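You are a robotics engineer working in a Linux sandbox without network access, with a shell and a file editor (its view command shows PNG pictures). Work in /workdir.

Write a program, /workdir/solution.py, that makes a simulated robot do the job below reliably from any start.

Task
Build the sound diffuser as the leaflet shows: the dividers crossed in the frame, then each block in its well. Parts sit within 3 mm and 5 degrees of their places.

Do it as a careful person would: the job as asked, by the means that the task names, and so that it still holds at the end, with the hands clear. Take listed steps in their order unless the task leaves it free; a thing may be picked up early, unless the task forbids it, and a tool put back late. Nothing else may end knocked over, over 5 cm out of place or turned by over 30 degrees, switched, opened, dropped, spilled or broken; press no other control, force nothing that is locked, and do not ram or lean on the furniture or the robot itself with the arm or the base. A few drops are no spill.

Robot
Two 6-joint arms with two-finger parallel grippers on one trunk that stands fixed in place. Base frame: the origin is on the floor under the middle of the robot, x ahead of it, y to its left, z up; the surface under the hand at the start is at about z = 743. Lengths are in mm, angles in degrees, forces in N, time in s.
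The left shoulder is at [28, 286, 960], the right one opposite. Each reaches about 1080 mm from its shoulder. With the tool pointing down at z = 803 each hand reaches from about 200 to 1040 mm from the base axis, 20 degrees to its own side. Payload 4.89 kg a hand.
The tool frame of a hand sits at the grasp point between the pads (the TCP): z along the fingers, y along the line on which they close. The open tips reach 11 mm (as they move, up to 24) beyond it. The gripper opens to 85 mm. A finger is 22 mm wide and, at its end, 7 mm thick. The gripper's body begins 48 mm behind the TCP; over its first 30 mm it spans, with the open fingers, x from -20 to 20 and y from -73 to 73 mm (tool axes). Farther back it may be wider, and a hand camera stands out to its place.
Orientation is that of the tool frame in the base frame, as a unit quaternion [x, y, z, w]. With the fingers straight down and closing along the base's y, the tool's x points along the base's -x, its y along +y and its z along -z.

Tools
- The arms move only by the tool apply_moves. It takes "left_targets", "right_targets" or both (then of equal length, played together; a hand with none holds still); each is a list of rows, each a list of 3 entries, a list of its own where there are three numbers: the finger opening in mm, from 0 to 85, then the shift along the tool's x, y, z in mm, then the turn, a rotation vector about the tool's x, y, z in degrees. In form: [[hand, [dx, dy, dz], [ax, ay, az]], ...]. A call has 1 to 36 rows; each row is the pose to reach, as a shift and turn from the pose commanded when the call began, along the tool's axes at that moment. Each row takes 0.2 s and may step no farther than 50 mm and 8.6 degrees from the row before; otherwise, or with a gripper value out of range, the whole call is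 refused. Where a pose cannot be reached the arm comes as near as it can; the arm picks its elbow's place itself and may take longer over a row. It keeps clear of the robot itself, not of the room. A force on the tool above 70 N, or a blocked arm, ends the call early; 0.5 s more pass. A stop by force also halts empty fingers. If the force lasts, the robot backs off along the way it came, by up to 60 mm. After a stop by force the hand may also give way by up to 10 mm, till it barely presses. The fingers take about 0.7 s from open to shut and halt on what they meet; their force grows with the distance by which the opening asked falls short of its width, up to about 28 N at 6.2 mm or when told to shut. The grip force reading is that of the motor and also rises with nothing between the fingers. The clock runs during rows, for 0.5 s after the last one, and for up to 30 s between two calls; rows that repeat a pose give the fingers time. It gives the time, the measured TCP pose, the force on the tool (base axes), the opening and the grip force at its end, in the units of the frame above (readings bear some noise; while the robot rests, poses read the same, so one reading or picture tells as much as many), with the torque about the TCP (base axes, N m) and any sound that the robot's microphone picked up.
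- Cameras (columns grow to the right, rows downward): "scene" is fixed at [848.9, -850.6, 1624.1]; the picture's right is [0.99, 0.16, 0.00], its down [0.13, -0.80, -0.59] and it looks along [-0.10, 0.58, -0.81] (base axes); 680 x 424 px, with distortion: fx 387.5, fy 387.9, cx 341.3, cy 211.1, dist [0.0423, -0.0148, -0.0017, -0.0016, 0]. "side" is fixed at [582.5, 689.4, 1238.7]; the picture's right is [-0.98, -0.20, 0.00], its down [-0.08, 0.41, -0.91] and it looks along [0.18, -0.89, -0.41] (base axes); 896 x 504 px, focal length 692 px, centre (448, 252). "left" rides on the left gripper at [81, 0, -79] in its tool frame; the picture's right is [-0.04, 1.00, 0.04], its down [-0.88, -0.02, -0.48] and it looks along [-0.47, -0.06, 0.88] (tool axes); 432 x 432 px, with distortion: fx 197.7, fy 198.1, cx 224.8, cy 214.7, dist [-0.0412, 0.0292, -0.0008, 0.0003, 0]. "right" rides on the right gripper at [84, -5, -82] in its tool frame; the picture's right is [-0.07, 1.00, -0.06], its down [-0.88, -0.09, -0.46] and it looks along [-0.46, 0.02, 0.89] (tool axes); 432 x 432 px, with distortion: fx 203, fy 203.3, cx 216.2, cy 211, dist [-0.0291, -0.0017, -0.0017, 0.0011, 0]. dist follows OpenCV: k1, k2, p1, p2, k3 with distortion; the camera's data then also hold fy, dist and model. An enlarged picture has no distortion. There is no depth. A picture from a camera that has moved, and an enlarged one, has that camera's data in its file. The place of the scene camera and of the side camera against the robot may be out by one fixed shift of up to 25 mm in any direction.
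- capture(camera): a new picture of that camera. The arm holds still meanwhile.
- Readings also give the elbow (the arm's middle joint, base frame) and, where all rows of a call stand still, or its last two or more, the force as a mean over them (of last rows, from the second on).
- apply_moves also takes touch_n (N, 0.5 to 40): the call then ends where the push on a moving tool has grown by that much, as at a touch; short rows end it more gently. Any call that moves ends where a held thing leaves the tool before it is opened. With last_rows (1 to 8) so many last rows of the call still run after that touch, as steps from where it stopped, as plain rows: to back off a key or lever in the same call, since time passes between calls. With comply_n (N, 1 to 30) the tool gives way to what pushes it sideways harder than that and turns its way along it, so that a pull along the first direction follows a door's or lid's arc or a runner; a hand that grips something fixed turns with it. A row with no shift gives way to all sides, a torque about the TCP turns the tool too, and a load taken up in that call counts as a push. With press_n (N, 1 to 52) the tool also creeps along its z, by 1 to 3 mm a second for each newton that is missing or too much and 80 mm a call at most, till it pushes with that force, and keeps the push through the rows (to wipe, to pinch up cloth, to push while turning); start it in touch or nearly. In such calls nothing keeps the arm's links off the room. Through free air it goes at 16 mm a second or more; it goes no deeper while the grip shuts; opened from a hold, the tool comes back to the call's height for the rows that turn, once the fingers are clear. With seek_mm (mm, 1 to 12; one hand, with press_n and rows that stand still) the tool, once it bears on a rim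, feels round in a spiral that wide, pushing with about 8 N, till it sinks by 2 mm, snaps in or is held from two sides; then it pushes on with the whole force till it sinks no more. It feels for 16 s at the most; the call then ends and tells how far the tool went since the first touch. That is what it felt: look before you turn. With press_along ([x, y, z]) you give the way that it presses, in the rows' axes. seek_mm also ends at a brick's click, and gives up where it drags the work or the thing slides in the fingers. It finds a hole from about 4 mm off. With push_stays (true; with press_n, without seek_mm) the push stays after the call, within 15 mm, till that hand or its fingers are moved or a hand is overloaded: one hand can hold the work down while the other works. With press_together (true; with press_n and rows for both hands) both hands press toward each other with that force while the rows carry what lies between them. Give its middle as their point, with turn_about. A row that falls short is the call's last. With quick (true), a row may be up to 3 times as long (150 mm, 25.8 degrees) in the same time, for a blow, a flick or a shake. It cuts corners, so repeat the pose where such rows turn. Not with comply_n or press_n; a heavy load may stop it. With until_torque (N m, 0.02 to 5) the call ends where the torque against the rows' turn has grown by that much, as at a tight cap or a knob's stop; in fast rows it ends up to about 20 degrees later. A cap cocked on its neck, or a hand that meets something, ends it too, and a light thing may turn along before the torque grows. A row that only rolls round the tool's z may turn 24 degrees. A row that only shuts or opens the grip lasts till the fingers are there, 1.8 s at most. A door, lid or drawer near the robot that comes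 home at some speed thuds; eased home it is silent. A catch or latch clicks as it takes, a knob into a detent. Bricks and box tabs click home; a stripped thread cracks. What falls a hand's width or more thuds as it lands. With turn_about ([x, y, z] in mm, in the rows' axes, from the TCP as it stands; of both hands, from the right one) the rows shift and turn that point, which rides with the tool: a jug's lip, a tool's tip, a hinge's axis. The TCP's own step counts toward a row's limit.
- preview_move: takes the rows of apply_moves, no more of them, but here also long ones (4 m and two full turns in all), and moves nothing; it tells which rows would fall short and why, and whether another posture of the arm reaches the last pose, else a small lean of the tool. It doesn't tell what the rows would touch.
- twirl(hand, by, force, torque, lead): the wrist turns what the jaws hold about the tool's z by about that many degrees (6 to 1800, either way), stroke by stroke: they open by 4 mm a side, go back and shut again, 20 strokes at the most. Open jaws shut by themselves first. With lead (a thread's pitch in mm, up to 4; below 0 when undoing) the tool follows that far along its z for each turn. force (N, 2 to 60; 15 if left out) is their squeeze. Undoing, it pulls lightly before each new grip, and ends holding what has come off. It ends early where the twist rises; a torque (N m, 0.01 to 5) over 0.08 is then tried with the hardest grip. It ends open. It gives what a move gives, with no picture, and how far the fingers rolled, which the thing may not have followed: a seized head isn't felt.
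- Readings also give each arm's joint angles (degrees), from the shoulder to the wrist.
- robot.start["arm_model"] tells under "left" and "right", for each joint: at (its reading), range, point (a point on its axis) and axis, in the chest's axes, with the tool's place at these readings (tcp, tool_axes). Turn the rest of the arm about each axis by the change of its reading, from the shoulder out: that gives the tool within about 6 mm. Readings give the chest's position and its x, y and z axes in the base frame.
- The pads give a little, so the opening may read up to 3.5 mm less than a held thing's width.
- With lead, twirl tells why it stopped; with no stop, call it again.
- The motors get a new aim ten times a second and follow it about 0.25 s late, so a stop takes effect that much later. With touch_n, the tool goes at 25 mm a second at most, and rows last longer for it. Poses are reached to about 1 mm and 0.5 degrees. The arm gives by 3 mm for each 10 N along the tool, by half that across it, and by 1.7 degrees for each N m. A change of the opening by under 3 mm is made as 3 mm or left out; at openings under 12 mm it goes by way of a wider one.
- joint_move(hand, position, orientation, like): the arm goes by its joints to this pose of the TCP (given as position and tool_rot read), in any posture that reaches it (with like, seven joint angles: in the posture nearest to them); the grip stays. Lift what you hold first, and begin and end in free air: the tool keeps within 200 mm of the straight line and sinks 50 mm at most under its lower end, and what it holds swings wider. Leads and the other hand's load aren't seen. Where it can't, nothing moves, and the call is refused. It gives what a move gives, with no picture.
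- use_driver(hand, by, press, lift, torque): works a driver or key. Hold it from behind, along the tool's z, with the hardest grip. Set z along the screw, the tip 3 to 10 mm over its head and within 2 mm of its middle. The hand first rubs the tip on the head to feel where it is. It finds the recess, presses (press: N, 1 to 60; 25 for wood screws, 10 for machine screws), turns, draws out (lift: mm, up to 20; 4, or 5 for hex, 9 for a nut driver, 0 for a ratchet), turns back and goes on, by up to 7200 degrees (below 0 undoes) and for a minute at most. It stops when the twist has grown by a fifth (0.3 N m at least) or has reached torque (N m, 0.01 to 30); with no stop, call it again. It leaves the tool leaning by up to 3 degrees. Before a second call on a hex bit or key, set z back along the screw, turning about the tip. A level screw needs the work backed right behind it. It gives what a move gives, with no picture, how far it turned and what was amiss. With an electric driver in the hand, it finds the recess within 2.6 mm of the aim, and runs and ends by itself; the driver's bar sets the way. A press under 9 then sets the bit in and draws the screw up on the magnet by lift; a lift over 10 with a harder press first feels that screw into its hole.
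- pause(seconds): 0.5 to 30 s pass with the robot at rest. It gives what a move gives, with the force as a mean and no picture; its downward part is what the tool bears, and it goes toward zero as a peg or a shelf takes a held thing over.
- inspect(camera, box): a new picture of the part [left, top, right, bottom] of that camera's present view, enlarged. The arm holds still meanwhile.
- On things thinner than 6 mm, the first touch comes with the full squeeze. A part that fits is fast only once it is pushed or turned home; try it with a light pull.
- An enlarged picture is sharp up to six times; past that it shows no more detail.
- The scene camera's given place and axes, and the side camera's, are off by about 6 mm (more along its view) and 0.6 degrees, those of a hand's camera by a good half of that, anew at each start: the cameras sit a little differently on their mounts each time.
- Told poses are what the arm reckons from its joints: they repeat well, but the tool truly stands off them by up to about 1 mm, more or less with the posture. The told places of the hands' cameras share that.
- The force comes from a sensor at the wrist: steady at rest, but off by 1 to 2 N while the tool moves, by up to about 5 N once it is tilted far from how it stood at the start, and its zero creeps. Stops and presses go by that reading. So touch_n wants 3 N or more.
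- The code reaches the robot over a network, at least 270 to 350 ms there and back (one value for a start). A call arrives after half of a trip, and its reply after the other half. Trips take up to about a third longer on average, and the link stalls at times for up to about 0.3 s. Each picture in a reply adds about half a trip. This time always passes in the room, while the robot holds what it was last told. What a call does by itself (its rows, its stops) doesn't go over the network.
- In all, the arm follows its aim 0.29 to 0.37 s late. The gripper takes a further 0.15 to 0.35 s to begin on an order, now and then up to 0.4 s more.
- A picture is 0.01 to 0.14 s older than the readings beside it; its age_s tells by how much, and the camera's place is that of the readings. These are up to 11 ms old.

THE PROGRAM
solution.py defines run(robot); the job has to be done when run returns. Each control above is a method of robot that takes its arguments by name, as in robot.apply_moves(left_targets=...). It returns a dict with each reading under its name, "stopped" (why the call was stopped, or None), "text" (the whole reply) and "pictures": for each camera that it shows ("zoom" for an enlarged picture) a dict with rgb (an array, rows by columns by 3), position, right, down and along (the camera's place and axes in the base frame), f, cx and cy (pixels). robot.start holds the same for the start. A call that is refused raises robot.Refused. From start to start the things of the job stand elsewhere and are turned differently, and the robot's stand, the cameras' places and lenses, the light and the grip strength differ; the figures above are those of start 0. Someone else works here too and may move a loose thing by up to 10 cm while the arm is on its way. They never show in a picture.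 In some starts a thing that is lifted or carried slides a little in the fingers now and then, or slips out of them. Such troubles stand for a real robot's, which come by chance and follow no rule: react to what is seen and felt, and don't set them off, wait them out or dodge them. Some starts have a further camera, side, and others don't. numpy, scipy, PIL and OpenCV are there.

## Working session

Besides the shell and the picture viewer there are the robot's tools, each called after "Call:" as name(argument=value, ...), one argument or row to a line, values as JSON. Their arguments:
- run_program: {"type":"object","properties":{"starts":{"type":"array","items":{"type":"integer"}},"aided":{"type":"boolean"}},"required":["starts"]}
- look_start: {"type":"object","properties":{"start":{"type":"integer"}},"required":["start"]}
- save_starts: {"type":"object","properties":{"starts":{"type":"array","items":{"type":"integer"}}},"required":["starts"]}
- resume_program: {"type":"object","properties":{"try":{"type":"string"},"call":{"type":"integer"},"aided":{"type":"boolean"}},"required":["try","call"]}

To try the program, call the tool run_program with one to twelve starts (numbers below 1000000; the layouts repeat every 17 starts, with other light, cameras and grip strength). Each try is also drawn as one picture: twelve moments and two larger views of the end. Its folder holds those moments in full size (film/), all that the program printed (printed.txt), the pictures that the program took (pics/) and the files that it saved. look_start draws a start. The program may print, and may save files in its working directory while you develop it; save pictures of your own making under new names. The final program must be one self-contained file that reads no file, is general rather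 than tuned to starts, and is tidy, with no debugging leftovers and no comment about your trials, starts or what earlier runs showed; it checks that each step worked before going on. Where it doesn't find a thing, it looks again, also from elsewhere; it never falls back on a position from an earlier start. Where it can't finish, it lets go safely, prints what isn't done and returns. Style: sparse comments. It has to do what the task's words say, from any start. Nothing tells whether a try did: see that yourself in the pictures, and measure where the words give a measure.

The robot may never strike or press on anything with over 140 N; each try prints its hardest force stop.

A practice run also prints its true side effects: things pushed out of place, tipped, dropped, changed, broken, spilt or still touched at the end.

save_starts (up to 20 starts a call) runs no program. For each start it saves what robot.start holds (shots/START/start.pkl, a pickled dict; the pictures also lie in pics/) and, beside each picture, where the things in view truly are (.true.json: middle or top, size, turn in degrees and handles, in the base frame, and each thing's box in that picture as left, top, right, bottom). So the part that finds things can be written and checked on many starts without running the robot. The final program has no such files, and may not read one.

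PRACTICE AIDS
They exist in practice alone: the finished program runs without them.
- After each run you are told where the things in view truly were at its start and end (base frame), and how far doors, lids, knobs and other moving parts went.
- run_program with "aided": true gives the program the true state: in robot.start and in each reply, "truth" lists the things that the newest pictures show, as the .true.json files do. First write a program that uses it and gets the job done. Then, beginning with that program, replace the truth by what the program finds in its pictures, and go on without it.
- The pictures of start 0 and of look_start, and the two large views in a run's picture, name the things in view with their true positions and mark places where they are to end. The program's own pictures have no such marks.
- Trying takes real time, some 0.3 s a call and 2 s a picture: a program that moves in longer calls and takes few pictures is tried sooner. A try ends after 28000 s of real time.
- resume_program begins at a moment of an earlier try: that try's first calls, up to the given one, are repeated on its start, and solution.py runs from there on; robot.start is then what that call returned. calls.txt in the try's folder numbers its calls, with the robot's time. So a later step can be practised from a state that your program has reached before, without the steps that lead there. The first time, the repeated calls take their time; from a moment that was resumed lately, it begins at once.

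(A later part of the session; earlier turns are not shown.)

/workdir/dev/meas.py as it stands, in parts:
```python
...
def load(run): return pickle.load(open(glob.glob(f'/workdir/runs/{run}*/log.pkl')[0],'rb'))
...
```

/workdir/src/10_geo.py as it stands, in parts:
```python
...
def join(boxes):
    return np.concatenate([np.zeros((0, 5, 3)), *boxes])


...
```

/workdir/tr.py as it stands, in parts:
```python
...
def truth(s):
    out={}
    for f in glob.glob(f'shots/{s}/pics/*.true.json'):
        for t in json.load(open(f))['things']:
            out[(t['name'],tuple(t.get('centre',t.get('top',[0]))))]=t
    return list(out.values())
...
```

```bash
cd /workdir && cat src/50_cell.py src/60_plan.py
```

```text
# ---------------------------------------------------------------- the work cell

class Cell:
    """Both arms, what is known of the table, and free ways through it."""

    def __init__(self, robot):
        self.robot, readings = robot, {}
        self.arms = [Arm(robot, name, readings) for name in ("left", "right")]
        self.frame, self.scale = None, 1.0
        self.leaflet, self.rack = join([]), join([])
        self.parts, self.plan, self.surveyed = [], None, False

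    @property
    def table(self):
        return TABLE_GUESS if self.frame is None else self.frame[2, 3] - (WALL + FLOOR) * self.scale

    @property
    def ground(self):
        """The frame's axes, down on the table."""
        return self.frame @ pose(-Z * (WALL + FLOOR) * self.scale)

    def other(self, arm):
        return self.arms[1 - self.arms.index(arm)]

    def fixtures(self):
        boxes = [slab((250, 1500), (-1200, 1200), (self.table - 100, self.table)), self.leaflet, self.rack]
        if self.frame is not None:
            inner, outer, s = INNER * self.scale, OUTER * self.scale, self.scale
            wall = slab((inner, outer), (-outer, outer), (-50, 0))
            boxes += [put(self.frame @ turn(Z, a), wall) for a in (0, 90, 180, 270)]
            boxes.append(put(self.frame, slab((-inner, inner), (-inner, inner), (-50, -WALL * s))))
            boxes.append(put(self.frame, slab((outer, outer + 16 * s), (-45 * s, 45 * s), (-50, -3))))
            boxes += [put(self.ground, slab((-250, 700), (k * 720, k * 900), (0, 700))) for k in (-1, 1)]
        return join(boxes)

    def screens(self, *skip):
        """What can hide a part from a camera."""
        boxes = [self.leaflet, put(self.frame, frame_shape(self.scale).boxes)]
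        return join(boxes + [put(p.T, p.block, 0.5) for p in self.parts if p not in skip and p.T is not None])

    def obstacles(self, arm, skip=()):
        boxes = [self.fixtures()] + [p.boxes for p in self.parts if p not in skip and p.resting]
        if not self.surveyed:
            boxes.append(slab((250, 1500), (-1200, 1200), (self.table, self.table + 115)))
        other = self.other(arm)
        q = other.joints(other.T, 0.01)
        if other not in skip:
            boxes += [other.hand_boxes(other.T, other.gap)] + ([] if q is None else [other.link_boxes(q)])
            if other.part is not None:
                boxes.append(put(other.T @ other.hold, other.part.block))
        return join(boxes)

    def room(self, arm, T, obstacles, opening=None, spare=2.0):
        """The clearance of the arm and its load at a pose; far below zero if it is out of reach."""
        boxes = arm.boxes(T, arm.gap if opening is None else opening, spare)
        if boxes is None:
            return -999.0
        if arm.part is not None and opening is None:
            boxes = join([boxes, put(T @ arm.hold, arm.part.block)])
        return clearance(boxes, obstacles)

    def raised(self, arm, T, height):
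        """The pose lifted to the height, drawn in as far as the reach needs."""
        for pull in range(0, 200, 5):
            high = pose(Z * max(height - T[2, 3], 0) - pull * arm.outward(T[:3, 3])) @ T
            if arm.joints(high, 0.3) is not None:
                return high
        return None

    def route(self, arm, goal, obstacles):
        """The lowest way to the goal that keeps well clear, as a list of poses."""
        ends = [min(self.room(arm, T, obstacles, spare=0.01), 25) - 1 for T in (arm.T, goal)]
        best, best_lack = None, np.inf
        for height in [0] + [self.table + h for h in (130, 180, 230, 290, 360)]:
            stops = [self.raised(arm, T, height) for T in (arm.T, goal)]
            if any(T is None for T in stops):
                continue
            a, b = (arm.joints(T, 0.3) for T in stops)
            n = int(np.degrees(abs(b - a) @ (1, 0.6, 0.3, 0.3, 0.3, 0.1)) / 1.5) + 2
            path = [between(arm.T, stops[0], u) for u in np.linspace(0.2, 0.8, 4)]
            path += [arm.chain(q)[0] for q in np.linspace(a, b, n)]
            path += [between(stops[1], goal, u) for u in np.linspace(0.2, 1, 5)]
            lack = -np.inf
            for T in path:
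                moved = [norm(untwist(inv(end) @ T) * (1, 1, 1, 2, 2, 2)) for end in (arm.T, goal)]
                wanted = min(25, *(max(e, -5) + 0.15 * max(m - 40, 0) for e, m in zip(ends, moved)))
                lack = max(lack, wanted - self.room(arm, T, obstacles, spare=0.001))
                if lack > best_lack:
                    break
            if lack < best_lack:
                best, best_lack = path, lack
            if lack <= 0:
                break
        return best if best_lack < 8 else None

    def travel(self, arm, goal, opening=None, settle=1, alone=True):
        if alone:
            self.park(self.other(arm))
        path = self.route(arm, goal, self.obstacles(arm))
        if path is None:
            raise Trouble(f"the {arm.name} arm has no free way")
        stopped = arm.follow(path, opening=opening, settle=settle)
        if stopped:
            raise Trouble(f"the {arm.name} arm was stopped on its way: {stopped}")
        if norm(untwist(inv(goal) @ arm.T)) > 2: note("short", untwist(inv(goal) @ arm.T), arm.readings["text"][-300:])  #dbg

    def park(self, arm):
        goal = pose(arm.base + (400, arm.side * 30, 90)) @ DOWN
        if norm(arm.T[:3, 3] - goal[:3, 3]) > 20:
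            self.travel(arm, goal @ turn(Z, -np.clip(heading(-arm.T[:, 0]), -90, 90)), settle=0, alone=False)

    def viewpoint(self, arm, target, distances, tilts, yaws, leans=(0,)):
        """The first free pose that has the target in the clear part of the hand's picture."""
        obstacles = self.obstacles(arm, [self.other(arm)])
        for distance, tilt, yaw, lean in sorted(product(distances, tilts, yaws, leans),
                                                key=lambda c: c[0] + 4 * abs(c[1] - tilts[0]) + abs(c[2] - yaws[0])):
            T = turn(Z, heading(arm.outward(target))) @ turn(Y, -tilt) @ turn(X, lean) @ turn(Z, yaw) @ DOWN
            T[:3, 3] = target - carry(T @ arm.camera, distance * unit(np.array([0, -0.2, 1])))
            if self.room(arm, T, obstacles, 85, spare=4) > 20:
                return T
        return None

    def glance(self, arm, target, distances, tilts, yaws=(0,), points=None):
        """Takes a picture of the target from a free viewpoint; gives a list of no or one view."""
        goal = self.viewpoint(arm, target, distances, tilts, yaws)
        if goal is None:
            return []
        self.travel(arm, goal, 85)
        return [arm.look(points)]

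    def nearest_arms(self, p):
        return sorted(self.arms, key=lambda arm: norm(arm.base - p[:3]))

    # ------------------------------------------------------------ survey

    def find_frame(self):
        def views():
            for arm in self.arms:
                yield arm.look()
            for tilt, y in product((20, 5), (0, -280, 280)):
                target = np.array([780, y, self.table])
                yield from self.glance(self.nearest_arms(target)[0], target, (480, 540), (tilt, tilt + 10))

        for view in views():
            rough = spot_frame(view)
            if rough is not None and fit_frame(view, rough, 1.0, 21)[1] > 0.55:
                self.frame = rough
                self.leaflet = put(self.ground @ pose((130, 0, 0)) @ turn(Y, -60), slab((0, 340), (-350, 350), (-150, 0)))
                return
        raise Trouble("the frame was not found")

    def calibrate(self):
        """Sees the frame from many sides, which also tells how the cameras sit. Gives views of all around it."""
        sightings, taken, fronts = [], [], []
        for arm in self.nearest_arms(self.frame[:, 3]):
            shots = [(0, 270, 0, 0), (70, 520, 35, 0), (0, 260, 30, 0), (0, 250, 0, -80), (0, 250, 0, 80),
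                     (0, 330, 15, 40), (0, 330, 15, -40), (0, 400, 20, 0)]
            mine, good = [], 0
            for ahead, distance, tilt, yaw in shots:
                if good >= 5:
                    break
                points = None if ahead else carry(self.frame, CORNERS * (135, 135, 0))
                for view in self.glance(arm, carry(self.frame, ahead * (X + Z / 2)), distance + np.array([0, 40, 80, 130]),
                                        tilt + np.arange(0, 41, 10), (yaw * arm.side,), points):
                    arm.rest()
                    arm.mounts.append(inv(arm.T) @ view.told)
                    mine.append(view)
                    fronts += [view] if ahead else []
                    rough = spot_frame(view) if len(sightings) < 3 else None
                    T, share = fit_frame(view, self.frame if rough is None else rough, self.scale, 21)
                    note("cal", arm.name, round(share, 2))  #dbg
                    if share > 0.65:
                        good += 1
                        sightings.append((arm, view, T, self.scale))
                        if len(sightings) > 1:
                            self.frame, self.scale, errors = adjust(sightings, self.arms)
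                            for each, error in zip(self.arms, errors):
                                each.mount_error = error
            if good < 3:
                raise Trouble(f"the {arm.name} camera does not make out the frame")
            arm.mount = arm.mount @ twist(np.mean([untwist(inv(arm.mount) @ T) for T in arm.mounts], 0))
            arm.neutral = np.median([view.neutral for view in mine], 0)
            for x, y, yaw in ((-220, 130, 0), (-150, 400, 0), (130, 400, 0), (30, 270, -60)):
                target = carry(self.ground, np.array([x, y * arm.side, 30]))
                mine += self.glance(arm, target, (360, 420), (-10, 0, 10, 20, 30), (yaw * arm.side, 0))
            taken += [(arm, view) for view in mine]
        for arm, view in taken:
            view.T, view.neutral = view.told @ arm.mount_error, arm.neutral
        note("frame", untwist(self.frame), self.scale, self.table, *[untwist(a.mount_error) for a in self.arms])  #dbg
        return [view for _, view in taken], fronts

    def read_leaflet(self, views, fronts):
        """Finds the leaflet and the parts, then reads which block goes into which well."""
        plane = find_leaflet(self.ground, fronts if len(fronts) > 1 else views)
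        self.leaflet = put(plane, slab((0, 330), (-300, 350), (-3, 0)))
        note("leaflet", untwist(inv(self.ground) @ plane @ turn(Y, 60)))  #dbg
        middle, size, reach = np.array([70.0, -130, 0]), 80, np.array([80, 170, 0])
        for tilt, yaw in ((25, 0), (10, 0), (30, 25), (30, -25), (5, 20), (45, 0)):
            target = carry(plane, middle)
            arm = self.nearest_arms(target)[abs(yaw) == 25]
            close = self.glance(arm, target, (330, 380, 440, 520), (tilt, tilt + 10, tilt + 20), (yaw,),
                                carry(plane, middle + CORNERS * reach))
            found, size, plan = read_plan(plane, close or views, middle, reach + 30, 1.0)
            if close and found is not None:
                found, size, plan = read_plan(plane, [arm.look(carry(plane, found + CORNERS * (60, 60, 0)))], found, (65, 65), 0.5)
            note("plan", found, size, plan and "".join((plan[w] or ".")[0] for w in sorted(plan)))  #dbg
            if plan is not None:
                self.plan, width = plan, 5.5 * size
                self.leaflet = put(plane, slab((0, 0.72 * width), found[1] + width * np.array([-0.14, 0.87]), (-6, 0)))
                foot = plane @ turn(Y, 60) @ pose((0, found[1] + 0.365 * width, 0))
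                self.leaflet = join([self.leaflet, put(foot, slab((0, 0.4 * width), (-width / 2, width / 2), (-5, 4)))])
                return
            middle, reach = np.array([120.0, -50, 0]), np.array([150, 300, 0])
        raise Trouble("the leaflet's plan could not be read")

    def sight(self, part, T, views, reach=6.0):
        """Fits a resting part in the nearest of the views that have it."""
        p = T[:3, 3]
        views = sorted((view for view in views if view.within(view.project(p), 8)), key=lambda view: -view.density(p))
        return settle(part, T, views[:5], self.screens(part), reach)

    def circle(self, p, radius, turned=0.0):
        """Three close views of a spot."""
        arm, views = self.nearest_arms(p)[0], []
        points = p + CORNERS * (radius, radius, 40)
        for tilt, yaw in ((0, -60), (-20, 0), (0, 60)):
            views += self.glance(arm, p, np.arange(4) * 50 + max(270, 2 * radius), tilt + np.arange(0, 61, 10),
                                 (yaw + turned,), points)
        return views

    def gather(self, kind, views, area):
        """Adds the upright parts of a kind that the views show. Gives the spots where it was not sure."""
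        part, unsure = Part(kind, None, self.scale), []
        rest = pose(Z * (part.half[2] + (RACK_BASE * self.scale if kind in DIVIDERS else 0)))
        fits = [self.sight(part, T, views) for T in seek(part, self.ground, rest, views, self.screens(), area, 7)]
        note("gather", kind, np.array([share for _, share in fits]))  #dbg
        for T, share in sorted(fits, key=lambda fit: -fit[1]):
            found = Part(kind, T, self.scale)
            if self.missing(kind) and clearance(found.boxes, self.screens()) > -2:
                if share > 0.6:
                    self.parts.append(found)
                else:
                    unsure.append(T[:3, 3])
        return unsure

    def missing(self, kind):
        return (3 if kind in DIVIDERS else 4) - sum(part.kind == kind for part in self.parts)

    def around(self, p, radius):
        middle = carry(inv(self.ground), p)[:2, None]
        return np.clip(middle + (-radius, radius), TABLE_TOP[:, :1], TABLE_TOP[:, 1:])

    def find_parts(self, views):
        unsure = {kind: self.gather(kind, views, TABLE_TOP) for kind in (*BLOCKS[::-1], *DIVIDERS)}
        elsewhere = [carry(self.ground, np.array([x, y, 30])) for x, y in product((-230, 0, 230), (-430, -200, 0, 270))]
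        for kind, spots in unsure.items():
            for p in spots[:3] + elsewhere:
                if self.missing(kind):
                    self.gather(kind, self.circle(p, 130), self.around(p, 190))
            if self.missing(kind):
                raise Trouble(f"not all of the {kind} parts were found")
        self.surveyed = True
        middles = carry(inv(self.ground), np.array([p.T[:3, 3] for p in self.parts if p.kind in DIVIDERS]))
        xs, ys = (middles[:, 0].min() - 15, middles[:, 0].max() + 15), np.median(middles[:, 1]) + np.array([-75, 75])
        self.rack = put(self.ground, slab(xs, ys, (0, RACK_BASE * self.scale)))

    def survey(self):
        self.find_frame()
        views, fronts = self.calibrate()
        self.read_leaflet(views, fronts)
        self.find_parts(views)


# ---------------------------------------------------------------- grasps

class Grasp:
    """The tool's pose on a part. A divider beyond reach is taken with a lean, which tips it as the fingers shut."""

    def __init__(self, cost, on_part, width, opening, lean=0.0):
        self.cost, self.on_part, self.width, self.opening, self.lean = cost, on_part, width, opening, lean
        self.hold = inv(on_part)

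    def tool(self, part):
        return part.T @ turn(X, self.lean) @ self.on_part


def pinch(x, z, tilt, width):
    """A tool pose that closes along y with the middle of the finger tips at (x, 0, z); the camera is toward -x."""
    return pose((x, 0, z)) @ turn(Y, -tilt) @ DOWN @ pose(-Z * tip_reach(width))


def likes(kind):
    """The turns that leave a part looking the same."""
    if kind in DIVIDERS:
        return [np.eye(4), turn(Z, 180)]
    return [turn(X, flip) @ turn(Z, spin) for flip in (0, 180) for spin in (0, 90, 180, 270)]


def divider_grasps(part, leans=(0,)):
    scale = part.half[2] / 15
    for like, x, tilt, lean in product(likes(part.kind), (-0.5, -1.5, 0.5), range(-40, 41, 10), leans):
        sine, tipped = np.sin(np.radians(tilt)), abs(np.sin(np.radians(lean)))
        depth = 15 * scale - 10 * abs(sine) - 8 * tipped
        if depth > 6.5:
            cost = 0.8 * abs(tilt) + 5 * abs(lean) + 15 * (x != -0.5)
            on_part = like @ pinch(x * PITCH * scale + 6 * sine, part.half[2] - depth, tilt, 5)
            yield Grasp(cost, on_part, 2 * part.half[1], 15 + 28 * tipped, lean)


def block_grasps(part):
    width = 2 * part.half[1]
    tilts = (0, 5, 10, 15, 20, 25, 30, 37, 44, 51, 58, 65)
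    for like, tilt, sign, low in product(likes(part.kind)[:4], tilts, (1, -1), (32, 23, 20, 17.5, 15.5)):
        if tilt or sign > 0:
            sine = np.sin(np.radians(sign * tilt))
            depth = low - 11 * abs(sine)
            cost = tilt + 0.7 * (32 - low) + 3 * (sign < 0)
            on_part = like @ pinch(0.6 * depth * sine, part.half[2] - depth, sign * tilt, width)
            yield Grasp(cost, on_part, width, width + 14)


def grasps(part):
    if part.kind in BLOCKS:
        found = block_grasps(part)
    else:
        found = divider_grasps(part, [0] + [s * a for a in range(3, 37, 3) for s in (-1, 1)])
    return sorted(found, key=lambda grasp: grasp.cost)


class Planner(Cell):
    """Chooses arms, grasps and places."""

    def seats(self, kind):
        """The places of the parts of one kind."""
        s = self.scale
        z = (SIZES[kind][2] / 2 - WALL) * s
        if kind == "lower":
            return [self.frame @ pose((k * PITCH * s, 0, z)) @ turn(Z, 90) for k in (1, 0, -1)]
        if kind == "upper":
            return [self.frame @ pose((0, k * PITCH * s, z)) for k in (0, -1, 1)]
        return [self.frame @ pose(((i - 1.5) * PITCH * s, (j - 1.5) * PITCH * s, z))
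                for (i, j), wanted in sorted(self.plan.items(), reverse=True) if wanted == kind]

    def open_seats(self, kind):
        taken = [part.seat for part in self.parts if part.seat is not None]
        return [T for T in self.seats(kind) if not any(np.allclose(T, other) for other in taken)]

    def strain(self, arm, T):
        """A cost for postures near the arm's limits or far from the present one."""
        q, now = arm.joints(T, 0.01), arm.joints(arm.T, 0.001)
        roll = np.degrees(abs(q[5]))
        swing = 0 if now is None else np.degrees(abs(q[5] - now[5]))
        return 0.6 * max(0, 24 - np.degrees(q[2])) + 0.02 * (roll + swing) + 0.15 * max(0, roll - 130)

    @staticmethod
    def backed(T, grasp, part):
        """The tool drawn back along itself until the fingers are well off the part."""
        behind = carry(grasp.hold, CORNERS * part.half)
        reach = tip_reach(grasp.opening) - (behind[:, 2].min() if part.kind in BLOCKS else 5)
        return T @ pose(-Z * (min(reach, 45) + 22))

    def can_pick(self, arm, part, grasp, obstacles, margin=1.0):
        T = grasp.tool(part)
        if arm.joints(T, margin) is None or arm.joints(pose(20 * Z) @ T, 0.6 * margin) is None:
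            return False
        before = self.backed(T, grasp, part)
        if self.room(arm, T, obstacles, grasp.opening, 0.1) < 2 + margin:
            return False
        return all(self.room(arm, between(T, before, u), obstacles, grasp.opening, 0.5) > 2 + margin + 4 * u
                   for u in (0.33, 0.67, 1))

    def rise(self, part, place):
        """How far above a place a part is clear of all that stands in the frame."""
        tops = [p.T[2, 3] + p.half[2] for p in self.parts if p.seat is not None and norm(p.T[:2, 3] - place[:2, 3]) < 90]
        return max(tops + [self.frame[2, 3]]) - (place[2, 3] - part.half[2]) + 14

    def seating(self, arm, part, hold, seats, obstacles, margin=1.0):
        """The best way (cost, seat, pose of the part) to seat a part that is held so, or None."""
        on_part, width = inv(hold), 2 * abs(hold[1, :3]) @ part.half
        if abs(hold[1, 2]) > 0.3 or abs(hold[2, 2]) < np.cos(np.radians(40 - 8 * margin)):
            return None
        if part.kind in DIVIDERS:
            ends = carry(hold, np.array([[1, 0, 1], [-1, 0, 1]]) * part.half)
            end = ends[ends[:, 0].argmax()]
            q = carry(inv(arm.camera), end)
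            if hold[2, 2] > 0 or abs(q[1]) > (1.0 - 0.06 * margin) * q[2] or norm(end) < 55:
                return None
        options = []
        for rank, seat in enumerate(seats):
            up = pose(Z * self.rise(part, seat))
            for like in likes(part.kind):
                T = seat @ like @ on_part
                if T[2, 2] < 0 and all(arm.joints(each, 1.5 + 2 * margin) is not None for each in (T, up @ T)):
                    options.append((self.strain(arm, T) + 3 * rank, seat, seat @ like, T, up @ T))
        for cost, seat, place, T, high in sorted(options, key=lambda option: option[0]):
            if all(self.room(arm, between(T, high, u), obstacles, width + 9) > 0.5 + 1.5 * margin + 2 * u
                   for u in (0, 0.5, 1)):
                return cost, seat, place
        return None

    def meeting(self, giver, part, hold, seats):
        """Where and how (pose of the part, grasp) the other hand can take a divider over, or None."""
        taker = self.other(giver)
        still = self.obstacles(taker, [giver, part])
        width = 2 * abs(hold[1, :3]) @ part.half
        giving = giver.hand_boxes(inv(hold), width + 20)
        for grasp in sorted(divider_grasps(part), key=lambda each: each.cost):
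            poses = (grasp.on_part, grasp.on_part @ pose(-45 * Z), inv(hold) @ pose(45 * Z) @ hold @ grasp.on_part)
            if min(clearance(taker.hand_boxes(T, 30), giving) for T in poses) < 12:
                continue
            if seats and self.seating(taker, part, grasp.hold, seats, still, 1.3) is None:
                continue
            options = []
            for x, height, yaw, roll, pitch in product((560, 660), (200, 280), range(0, 360, 30), (0, -45, 45), (0, -20, 20)):
                T = pose((x, 0, self.table + height)) @ turn(Z, yaw) @ turn(Y, pitch) @ turn(X, roll)
                a, b = giver.joints(T @ inv(hold), 20), taker.joints(T @ grasp.on_part, 20)
                if a is not None and b is not None:
                    options.append((sum(abs(q[3:]) ** 2 @ (1, 1.5, 0.15) for q in (a, b)) + height / 500, T))
            for _, T in sorted(options, key=lambda option: option[0])[:60]:
                first = giver.boxes(T @ inv(hold), width + 20)
                if clearance(join([first, put(T, part.block)]), still) > 25 and all(
                        self.room(taker, T @ each, still, 30) > 25 and self.room(taker, T @ each, first, 30) > 11
                        and clearance(taker.link_boxes(taker.joints(T @ each)), first) > 25 for each in poses):
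                    return T, grasp
        return None

    def spare_place(self, arm, part, hold, avoid=join([])):
        """A free place on the table where the held block can be stood for a new grip, or None."""
        builder = self.nearest_arms(self.frame[:, 3])[0]
        obstacles = self.obstacles(arm, [self.other(arm), part])
        width, on_part, spots = 2 * abs(hold[1, :3]) @ part.half, inv(hold), []
        for x, y in product(range(-330, 200, 30), range(-540, 541, 30)):
            p = carry(self.ground, np.array([x, y, part.half[2]]))
            free = clearance(box(p, part.half), join([obstacles[1:], avoid]), 70)
            if free > 25 and max(abs(x), abs(y)) > 150 and min(norm((p - a.base)[:2]) for a in self.arms) > 420:
                far = sum(max(0, norm((p - a.base)[:2]) - 850) for a in (arm, builder))
                spots.append((norm(p - part.T[:3, 3]) + norm(p - self.frame[:3, 3]) - 8 * free + 5 * far, p))
        for _, p in sorted(spots, key=lambda spot: spot[0])[:60]:
            places = [pose(p) @ turn(Z, yaw) @ turn(X, flip) for yaw in range(0, 360, 20) for flip in (0, 180)]
            places = [T for T in places if (T @ on_part)[2, 2] < -0.3 and arm.joints(T @ on_part, 8) is not None]
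            for T in sorted(places, key=lambda T: abs(arm.joints(T @ on_part)[3:]) @ (0.3, 1, 0.15))[:6]:
                if all(self.room(arm, each, obstacles, width + 14) > 8
                       for each in (T @ on_part, pose(30 * Z) @ T @ on_part, T @ on_part @ pose(-60 * Z))):
                    return T
        return None

    def choose(self, parts, seats, ignore=()):
        """The best (part, arm, grasp) for one of the seats, directly or by way of a new grip, or None."""
        best, best_cost = None, np.inf
        for part in parts:
            options = grasps(part)
            for arm in self.arms:
                obstacles = self.obstacles(arm, [self.other(arm), part, *ignore])
                base = 0.01 * norm(arm.T[:3, 3] - part.T[:3, 3]) + 12 * part.failures
                detours = []
                for grasp in options:
                    if base + grasp.cost >= best_cost:
                        break
                    if not self.can_pick(arm, part, grasp, obstacles):
                        continue
                    cost = base + grasp.cost + self.strain(arm, grasp.tool(part))
                    way = self.seating(arm, part, grasp.hold, seats, obstacles) if cost < best_cost else None
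                    if way is not None and cost + way[0] < best_cost:
                        best, best_cost = (part, arm, grasp), cost + way[0]
                    detours.append((cost + 70, grasp))
                    if cost > detours[0][0]:
                        break
                for cost, grasp in sorted(detours, key=lambda detour: detour[0])[:30]:
                    if cost < best_cost and self.can_regrip(arm, part, grasp, seats, ignore):
                        best, best_cost = (part, arm, grasp), cost
        return best

    def can_regrip(self, arm, part, grasp, seats, ignore):
        if part.kind in DIVIDERS:
            return self.meeting(arm, part, grasp.hold, seats) is not None
        return self.spare_place(arm, part, grasp.hold) is not None
```

```bash
cd /workdir && cat src/70_job.py dev/wrap.py dev/off.py dev/t_plan.py lm.py tr.py
```

```text
# ---------------------------------------------------------------- the job

class Job(Planner):
    def relocate(self, part):
        """Looks for a part that is no longer where it was."""
        p, part.T = part.T[:3, 3].copy(), None
        p[2] = self.table + 30
        views = self.circle(p, 150)
        fits = []
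        for foot in (0, RACK_BASE * self.scale) if part.kind in DIVIDERS else (0,):
            rest = pose(Z * (part.half[2] + foot))
            fits += [self.sight(part, T, views) for T in seek(part, self.ground, rest, views, self.screens(), self.around(p, 230), 3)]
        note("relocate", np.array([f[1] for f in fits]))  #dbg
        T, share = max(fits, key=lambda fit: fit[1], default=(None, 0))
        if share < 0.55:
            raise SystemError("lost")
        part.T = T

    def pick(self, arm, part, grasp):
        """Takes the part up. False if it turned out to stand elsewhere."""
        self.travel(arm, self.backed(grasp.tool(part), grasp, part), max(grasp.opening, 40))
        view = arm.look(corners(part.boxes), 25)
        T, share = settle(part, part.T, [view], self.screens(part), 4.5)
        note("pick", part.kind, arm.name, part.T[:3, 3], "share %.2f" % share, "moved", untwist(inv(part.T) @ T), "lean", grasp.lean, "cost", grasp.cost)  #dbg
        if share < 0.5:
            self.relocate(part)
            return False
        part.T = T
        if not self.can_pick(arm, part, grasp, self.obstacles(arm, [part]), 0.3):
            return False
        goal = grasp.tool(part)
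        before = self.backed(goal, grasp, part)
        arm.play([between(arm.T, before, 0.5), before, before, before @ pose(10 * Z)], grasp.opening)
        stopped = arm.follow([goal], 8, settle=1, touch_n=8)
        note(" down", stopped, untwist(inv(goal) @ arm.T), arm.reading("wrist_force"), arm.reading("joint angles"))  #dbg
        if stopped and norm(arm.T[:3, 3] - goal[:3, 3]) > 3:
            arm.follow([before], 15)
            raise Trouble("the fingers met something on the way to a part")
        arm.grip(0)
        arm.rest()
        note(" shut", arm.gap, arm.reading("gripper_force"), arm.reading("mean force"), arm.reading("moment"), untwist(inv(goal) @ arm.T))  #dbg
        if not max(grasp.width - 4.5, 0.8) < arm.gap < grasp.width + 3 + 0.3 * abs(grasp.lean):
            arm.grip(grasp.opening)
            arm.follow([before], 15)
            raise Trouble("the fingers did not close on the part")
        arm.part, arm.hold, part.holder = part, grasp.hold, arm
        stopped = arm.follow([pose(20 * Z) @ goal, self.raised(arm, goal, goal[2, 3] + 42)], 5 if grasp.lean else 14)
        note(" lifted", stopped, arm.gap, arm.reading("wrist_force"), arm.reading("moment"))  #dbg
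        self.check_grip(arm)
        return True

    def check_grip(self, arm):
        width = 2 * arm.part.half[abs(arm.hold[1, :3]).argmax()]
        arm.part.T = arm.T @ arm.hold
        if arm.gap < max(width - 6, 0.8):
            raise Trouble(f"a {arm.part.kind} part slipped from the fingers")

    def see_hold(self, arm, wide):
        """Measures how the part sits in the fingers."""
        part = arm.part
        self.check_grip(arm)
        points = carry(arm.hold, part.shape.points)
        if part.kind in DIVIDERS and abs(arm.hold[1, 1]) > 0.7:
            points = points[points[:, 0] > 0]
        view = arm.look(carry(arm.T, points), 25 if wide else 12)
        others = self.screens(part)
        held = abs(arm.hold[1, :3]) > 0.7
        freedom = np.r_[np.where(held, 0.3, 5), np.where(held, 5, 0.15)]
        pads = pose(15 * Z)
        T, share = fit_edges(part.shape, arm.T @ arm.hold, [view], others, freedom, (1.5, 0.8, 0.5, 0.3))
        if wide or share < 0.6:
            poses = variants(arm.T @ pads, (span(6, 1.5), (0,), span(9, 1.5)), ((0,), span(12, 1.5), (0,))) @ inv(pads) @ arm.hold
            for k in np.argsort(-edge_scores(part.shape, poses, [view], others, 0.5))[:3]:
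                other, more = fit_edges(part.shape, poses[k], [view], others, freedom, (1.5, 0.8, 0.5, 0.3))
                if more > share + 0.04:
                    T, share = other, more
        note(" hold %.2f" % share, untwist(inv(pads) @ inv(arm.T) @ T @ inv(arm.hold) @ pads), "gap", arm.gap)  #dbg
        if share > 0.35:
            arm.hold = inv(arm.T) @ T
        part.T = arm.T @ arm.hold
        return share

    def see_frame(self, arm):
        """The small shift that lays the known frame on the one that the hand's camera sees now."""
        view = arm.look(carry(self.frame, CORNERS * (OUTER, OUTER, 0) * self.scale))
        others = join(put(p.T, p.block, 1.5) for p in self.parts if p.T is not None)
        T, share = fit_edges(frame_shape(self.scale), self.frame, [view], others, (1, 1, 0.7, 0.05, 0.05, 0.2),
                             (2, 1.2, 0.7, 0.4))
        note(" frame %.2f" % share, untwist(inv(self.frame) @ T))  #dbg
        return T @ inv(self.frame) if share > 0.5 else np.eye(4)

    def insert(self, arm, seat, place):
        part, depth = arm.part, WALL * self.scale
        self.travel(arm, pose(Z * self.rise(part, seat)) @ place @ inv(arm.hold))
        self.see_hold(arm, True)
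        shift = self.see_frame(arm)
        hover = pose(Z * (depth + 2.5)) @ place
        path = [shift @ pose(Z * self.rise(part, seat)) @ place @ inv(arm.hold), shift @ hover @ inv(arm.hold)]
        stopped = arm.follow(path, 14, settle=1)
        for k in range(5):
            self.see_hold(arm, False)
            if k == 0:
                shift = self.see_frame(arm)
            miss = abs(carry(part.T, CORNERS * part.half) - carry(shift @ hover, CORNERS * part.half)).max(0)
            note(" miss", miss, untwist(inv(shift @ hover) @ part.T))  #dbg
            if norm(miss[:2]) < 0.2 and miss[2] < 0.8:
                break
            arm.play([shift @ hover @ inv(arm.hold)] * 2)
        arm.rest()
        force, moment, top = arm.reading("mean force"), arm.reading("moment"), arm.T[2, 3]
        arm.shift(-5.5 * Z, 2, settle=2)
        note(" probe", arm.reading("mean force") - force, arm.reading("moment") - moment, top - arm.T[2, 3])  #dbg
        self.see_hold(arm, False)
        note(" miss", untwist(inv(shift @ hover) @ part.T))  #dbg
        stopped = arm.shift(-(depth - 3 + 0.8) * Z, 3, settle=2, touch_n=6)
        note(" sunk", stopped, arm.reading("wrist_force") - force, arm.reading("moment") - moment, "left %.1f" % (depth + 2.5 - top + arm.T[2, 3]))  #dbg
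        self.release(arm)
        part.T, part.seat = place, seat
        arm.shift(Z * 40)
        view = arm.look(corners(part.boxes), 20)
        T, share = fit_edges(part.shape, shift @ place, [view], self.screens(part), (2, 2, 2, 1, 1, 1))
        note(" placed %.2f" % share, untwist(inv(shift @ place) @ T))  #dbg

    def release(self, arm, extra=9):
        part = arm.part
        arm.grip(max(2 * abs(arm.hold[1, :3]) @ part.half + extra, 14))
        part.T, part.holder, arm.part = arm.T @ arm.hold, None, None

    def hand_over(self, giver, place, grasp):
        taker, part = self.other(giver), giver.part
        self.travel(giver, place @ inv(giver.hold))
        self.see_hold(giver, True)
        self.travel(taker, part.T @ grasp.on_part @ pose(-45 * Z), 30, alone=False)
        view = taker.look(corners(part.boxes), 20)
        others = giver.hand_boxes(giver.T, giver.gap)
        T, share = fit_edges(part.shape, part.T, [view], others, (2, 2, 0.5, 0.2, 0.5, 0.5), (3, 2, 1, 0.5))
        note(" taker sees %.2f" % share, untwist(inv(part.T) @ T))  #dbg
        stopped = taker.follow([T @ grasp.on_part], 12, settle=1)
        taker.grip(0)
        note(" taken", stopped, taker.gap, taker.reading("wrist_force"), untwist(inv(T @ grasp.on_part) @ taker.T))  #dbg
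        self.release(giver, 20)
        taker.part, taker.hold, part.holder = part, grasp.hold, taker
        giver.shift(-45 * giver.T[:3, 2])

    def set_down(self, arm, place):
        self.travel(arm, pose(25 * Z) @ place @ inv(arm.hold))
        self.see_hold(arm, True)
        goal = place @ inv(arm.hold)
        arm.follow([pose(20 * Z) @ goal, pose(5 * Z) @ goal], 14)
        stopped = arm.follow([pose(-1.0 * Z) @ goal], 2, settle=1, touch_n=4)
        note(" set down", stopped, arm.reading("wrist_force"), untwist(inv(goal) @ arm.T))  #dbg
        self.release(arm, 14)
        arm.shift(-60 * arm.T[:3, 2])

    def deliver(self, arm, seats):
        part = arm.part
        for _ in range(3):
            self.see_hold(arm, True)
            way = self.seating(arm, part, arm.hold, seats, self.obstacles(arm, [self.other(arm)]), 0.0)
            if way is not None:
                return self.insert(arm, *way[1:])
            if part.kind in BLOCKS:
                place = self.spare_place(arm, part, arm.hold)
                self.set_down(arm, place)
                part.T = place if place[2, 2] > 0 else place @ turn(X, 180)
                return None
            self.hand_over(arm, *self.meeting(arm, part, arm.hold, seats))
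            arm = self.other(arm)

    def build(self):
        self.survey()
        for kind in (*DIVIDERS, *BLOCKS):
            for _ in range(12):
                seats = self.open_seats(kind)
                if not seats:
                    break
                part, arm, grasp = self.choose([p for p in self.parts if p.kind == kind and p.seat is None], seats)
                if self.pick(arm, part, grasp):
                    self.deliver(arm, seats)
        for arm in self.arms:
            self.park(arm)


def run(robot):
    job = Job(robot)
    JOB.append(job)  #dbg
    job.build()


import pickle as _pk, time as _tm, traceback as _tb
np.set_printoptions(precision=2, suppress=True, linewidth=200)
JOB, LOG, NOTES, STATE, CALLS = [], [], [], {}, [0]
def note(*a):
    NOTES.append("%6.1f c%d p%d " % (STATE.get("t", 0), CALLS[0], len(LOG) - 1) + " ".join(str(round(x, 2)) if isinstance(x, float) else str(x) for x in a))
def snap(c):
    return dict(frame=c.frame, scale=c.scale, leaflet=c.leaflet, rack=c.rack, plan=c.plan, surveyed=c.surveyed,
                parts=[(p.kind, p.T, p.seat, p.holder and p.holder.name) for p in c.parts],
                arms=[dict(mount=a.mount, mount_error=a.mount_error, neutral=a.neutral, hold=a.hold, opening=a.opening) for a in c.arms])
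class Wrap:
    def __init__(s, r):
        s.r, s.start, s.Refused = r, r.start, r.Refused
        s.keep(r.start)
    def keep(s, r):
        STATE.update({k: v for k, v in r.items() if k not in ("pictures", "arm_model", "scene", "left", "right", "side", "zoom")})
        extra = {k: v for k, v in r.items() if not k.startswith(("left", "right", "chest")) and k not in ("pictures", "arm_model", "scene", "side", "zoom", "text", "t", "truth") and v is not None}
        extra.update({k: v for k, v in r.items() if k.startswith(("left ", "right ")) and "joints allow" not in k})
        if extra: note("  !!", extra)
        return r
    def __getattr__(s, n):
        def call(**k):
            CALLS[0] += 1
            return s.keep(getattr(s.r, n)(**k))
        return call
    def inspect(s, camera, box):
        CALLS[0] += 1
        r = s.r.inspect(camera=camera, box=box); p = dict(r["pictures"]["zoom"])
        p["enc"] = cv2.imencode(".jpg", p.pop("rgb"), [cv2.IMWRITE_JPEG_QUALITY, 97, cv2.IMWRITE_JPEG_SAMPLING_FACTOR, cv2.IMWRITE_JPEG_SAMPLING_FACTOR_444])[1]
        p.update(cam=camera, tag="%.0f" % STATE["t"], call=CALLS[0], state=dict(STATE), truth=r.get("truth"), job=snap(JOB[0])); LOG.append(p)
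        return r
_run = run
def run(robot):
    try:
        _run(Wrap(robot))
    except Exception:
        note(_tb.format_exc()); print(_tb.format_exc()[-350:])
    finally:
        open("notes.txt", "w").write("\n".join(NOTES) + "\n")
        _pk.dump(LOG, open("log.pkl", "wb"))
        st = {k: v for k, v in robot.start.items() if k not in ("scene", "left", "right", "side")}
        st["pictures"] = {k: v for k, v in st["pictures"].items() if k in ("left", "right")}
        _pk.dump(dict(snap(JOB[0]), start=st), open("cell.pkl", "wb"))
        print("cpu %.0f" % _tm.process_time(), "seated", sum(p.seat is not None for p in JOB[0].parts))
import pickle,glob,sys,time
sys.path.insert(0,'/workdir')
_src=''.join(open(f).read() for f in sorted(glob.glob('/workdir/src/*.py')));open('/workdir/v/all.py','w').write(_src)
exec(compile(_src,'/workdir/v/all.py','exec'))
np.set_printoptions(precision=2,suppress=True,linewidth=170)
from tr import truth
note=print
class Run:
    """Offline replay of a logged run: .view(i), .job(i)."""
    def __init__(s,name):
        s.d=sorted(glob.glob(f'/workdir/runs/{name}'))[-1];s.C=pickle.load(open(s.d+'/cell.pkl','rb'));s.L=pickle.load(open(s.d+'/log.pkl','rb'))
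    def job(s,i=None):
        class R: start=s.C['start']
        c=Job(R);J=s.C if i is None else s.L[i]['job']
        for k in('frame','scale','leaflet','rack','plan','surveyed'): setattr(c,k,J[k])
        for a,d in zip(c.arms,J['arms']): a.__dict__.update(d);a.read(s.L[-1 if i is None else i]['state'])
        for k,T,seat,h in J['parts']:
            p=Part(k,T,c.scale);p.seat=seat;c.parts.append(p)
            if h: p.holder=c.arms[h=='right'];p.holder.part=p
        if i is not None: a=c.arms[s.L[i]['cam']=='right'];a.T=camera_pose(s.L[i])@inv(a.mount)
        return c
    def view(s,i):
        p=dict(s.L[i]);a=s.C['arms'][p['cam']=='right'];p['rgb']=cv2.imdecode(p['enc'],1)
        return View(p,a['mount_error'],put(camera_pose(p)@inv(a['mount']),gripper_boxes(int(np.clip(p['state'][p['cam']+'_finger_gap']+1,0,85)))),a['neutral'])
def over(v,items=(),sc=1.,label='',gamma=1.):
    im=cv2.resize(np.uint8(255*(v.rgb[...,::-1]/255)**gamma),None,fx=sc,fy=sc,interpolation=cv2.INTER_CUBIC if sc>1 else cv2.INTER_AREA)
    for (sh,T,oth),col in zip(items,[(0,0,255),(0,255,0),(255,0,255)]*9):
        for u,w in (v.project(carry(T,sh.points[v.visible(sh,T,oth)]))+.5)*sc-.5: cv2.circle(im,(int(u*8),int(w*8)),7,col,-1,16,3)
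    cv2.putText(im,str(label),(4,14),0,0.5,(0,255,255),1);return im
def tile(ims,nc,out='/workdir/v/a.png'):
    ims=list(ims)
    while len(ims)%nc: ims.append(ims[0]*0)
    cv2.imwrite(out,np.vstack([np.hstack(ims[i:i+nc]) for i in range(0,len(ims),nc)]))
exec(open('/workdir/dev/off.py').read())
for d in sorted(glob.glob('runs/007*')):
    C=pickle.load(open(d+'/cell.pkl','rb'));s=int(d.split('start')[-1])
    if len(sys.argv)>1 and str(s) not in sys.argv: continue
    class R: start=C['start']
    c=Job(R);c.frame,c.scale,c.surveyed=C['frame'],C['scale'],True
    c.plan={w:{'t':'tall','s':'short','m':'medium','.':None}[k] for w,k in zip(product(range(4),repeat=2),'tsm..mtsst.mm.st')}
    c.leaflet=put(c.ground@pose((190 if s!=5 else 133,0,0))@turn(Y,-60),slab((0,320),(-110,250),(-6,0)))
    c.parts=[Part(t['name'].split()[0],pose(t['centre'])@turn(Z,t['yaw']),c.scale) for t in truth(s)]
    out=[];t0=time.time()
    for kind in SIZES:
        for _ in range(9):
            ps=[p for p in c.parts if p.kind==kind and p.seat is None];seats=c.open_seats(kind)
            if not ps:break
            r=c.choose(ps,seats)
            if r is None: out.append(f'FAIL {kind} {ps[0].T[:2,3]}');ps[0].seat=ps[0].T=seats[0];continue
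            p,a,g=r;tl=lambda g:round(np.degrees(np.arcsin(g.hold[0,2])))
            o=f'{kind[0]}{a.name[0].upper()}{tl(g)}'+(f'/{g.lean}' if g.lean else '')
            w=c.seating(a,p,g.hold,seats,c.obstacles(a,[c.other(a),p]),0)
            if w is None and kind in BLOCKS: p.T=c.spare_place(a,p,g.hold);out.append(o+'v');continue
            if w is None:
                T,g=c.meeting(a,p,g.hold,seats);a=c.other(a);w=c.seating(a,p,g.hold,seats,c.obstacles(a,[c.other(a),p]),0);o+=f'>{tl(g)}'
            p.seat,p.T=w[1:];out.append(o)
    print(s,*out,'%.0fs'%(time.time()-t0))
import sys,cv2,numpy as np,pickle,glob
run=sys.argv[1]; nc=int(sys.argv[2]); sc=float(sys.argv[3]); idx=[int(i) for i in sys.argv[4:]]
L=pickle.load(open(glob.glob(f'runs/{run}*/log.pkl')[0],'rb'))
def rgb(p): return p['rgb'] if 'rgb' in p else cv2.imdecode(p['enc'],1)
ims=[cv2.resize(rgb(L[i])[...,::-1].copy(),None,fx=sc,fy=sc,interpolation=cv2.INTER_CUBIC if sc>1 else cv2.INTER_AREA) for i in idx]
h=max(i.shape[0] for i in ims); w=max(i.shape[1] for i in ims)
M=np.zeros((-(-len(ims)//nc)*h,nc*w,3),np.uint8)
for k,i in enumerate(ims):
    cv2.putText(i,f"{idx[k]} {L[idx[k]]['tag']}",(4,14),0,0.5,(0,255,255),1)
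    M[k//nc*h:k//nc*h+i.shape[0],k%nc*w:k%nc*w+i.shape[1]]=i
cv2.imwrite('v/a.png',M)
import json,glob,numpy as np
def truth(s):
    out={}
    for f in glob.glob(f'shots/{s}/pics/*.true.json'):
        for t in json.load(open(f))['things']:
            out[(t['name'],tuple(t.get('centre',t.get('top',[0]))))]=t
    return list(out.values())
if __name__=='__main__':
  for s in range(17):
    T=truth(s)
    names={}
    for t in T: names.setdefault(t['name'],[]).append(t)
    print(s,{n:(len(v),v[0]['size'],v[0]['foot_top_z']) for n,v in names.items()})
    d=np.array([t['centre'] for t in T if 'divider' in t['name']])
    b=np.array([t['centre'] for t in T if 'block' in t['name']])
    print('   div',d[d[:,0].argmin()],d[d[:,0].argmax()],[t['yaw'] for t in T if 'divider' in t['name']][:2],'blk',b.min(0),b.max(0))
```

View /workdir/start0/pics/000_side.png

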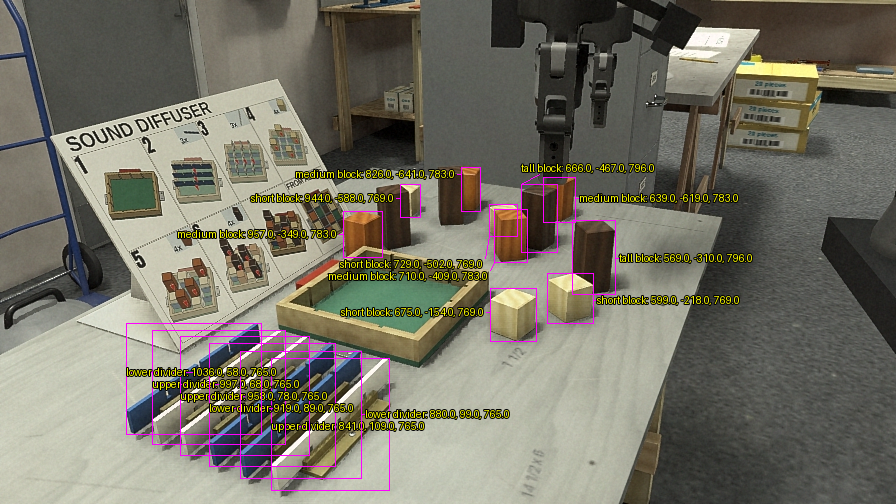

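```bash
cd /workdir && python3 - <<'E'
from tr import truth
import numpy as np
for s in range(17):
    T=[t for t in truth(s) if 'divider' in t['name']]
    yaw=np.radians(np.median([t['yaw']%180 for t in T])); n=np.array([np.sin(yaw),-np.cos(yaw)])
    T.sort(key=lambda t:np.array(t['centre'][:2])@n)
    d=[np.array(t['centre'][:2])@n for t in T]
    print(s,''.join(t['name'][0] for t in T),np.diff(d).round(0),[round(t['yaw']%180) for t in T],[t['foot_top_z'][0] for t in T])
E
ls runs
```

```text
0 ulluul [40. 40. 41. 40. 40.] [75, 75, 75, 75, 75, 75] [749.0, 749.0, 749.0, 749.0, 749.0, 749.0]
1 uuulll [50. 38. 38. 38. 21.] [89, 87, 87, 87, 87, 87] [741.0, 741.0, 741.0, 741.0, 741.0, 741.0]
2 uulull [40. 39. 39. 41. 39.] [75, 75, 75, 75, 75, 75] [744.0, 744.0, 744.0, 744.0, 744.0, 744.0]
3 uuulll [25. 41. 40. 40. 42.] [76, 76, 76, 76, 76, 76] [744.0, 744.0, 744.0, 744.0, 744.0, 744.0]
4 uullul [35. 35. 36. 35. 50.] [83, 83, 83, 83, 83, 82] [752.0, 752.0, 752.0, 752.0, 752.0, 752.0]
5 uuulll [57. 39. 39. 38. 50.] [100, 102, 102, 102, 102, 102] [752.0, 752.0, 752.0, 752.0, 752.0, 752.0]
6 uuulll [40. 40. 41. 25. 55.] [103, 103, 103, 103, 100, 103] [752.0, 752.0, 752.0, 752.0, 752.0, 752.0]
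7 uuulll [37. 37. 37. 37. 36.] [98, 97, 98, 98, 98, 98] [737.0, 737.0, 737.0, 737.0, 737.0, 737.0]
8 lulluu [60. 36. 50. 23. 26.] [81, 84, 84, 86, 84, 84] [751.0, 751.0, 751.0, 751.0, 751.0, 751.0]
9 uuulll [39. 38. 39. 24. 54.] [94, 94, 94, 94, 94, 94] [751.0, 751.0, 751.0, 751.0, 751.0, 751.0]
10 ullluu [27. 52. 40. 54. 26.] [90, 90, 89, 90, 91, 90] [745.0, 745.0, 745.0, 745.0, 745.0, 745.0]
11 lulluu [53. 36. 36. 35. 36.] [75, 76, 76, 76, 76, 76] [755.0, 755.0, 755.0, 755.0, 755.0, 755.0]
12 ullulu [37. 36. 37. 36. 36.] [82, 82, 82, 82, 82, 82] [752.0, 752.0, 752.0, 752.0, 752.0, 752.0]
13 uuulll [42. 56. 28. 52. 40.] [81, 86, 83, 83, 83, 83] [736.0, 736.0, 736.0, 736.0, 736.0, 736.0]
14 uuulll [53. 25. 36. 37. 50.] [96, 94, 94, 93, 95, 94] [739.0, 739.0, 739.0, 739.0, 739.0, 739.0]
15 luullu [38. 39. 38. 39. 38.] [92, 92, 92, 92, 92, 92] [736.0, 736.0, 736.0, 736.0, 736.0, 736.0]
16 uuulll [26. 30. 48. 59. 40.] [77, 77, 75, 78, 77, 77] [743.0, 743.0, 743.0, 743.0, 743.0, 743.0]
002_start1
003_start0
005_start1
006_start0
007_start13
007_start14
007_start16
007_start17
007_start3
007_start5
007_start8
007_start9
```

```bash
cd /workdir && python3 - <<'E'
import cv2,pickle
L=pickle.load(open('runs/007_start3/log.pkl','rb'))
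p=L[0]; im=cv2.imdecode(p['enc'],1)[...,::-1]; print(im.shape)
h,w=im.shape[:2]
cv2.imwrite('v/a.png',cv2.resize(((im[int(h*.4):,:]/255.)**.55*255).astype('uint8'),None,fx=2,fy=2,interpolation=cv2.INTER_CUBIC))
E
```

```text
(432, 432, 3)
```

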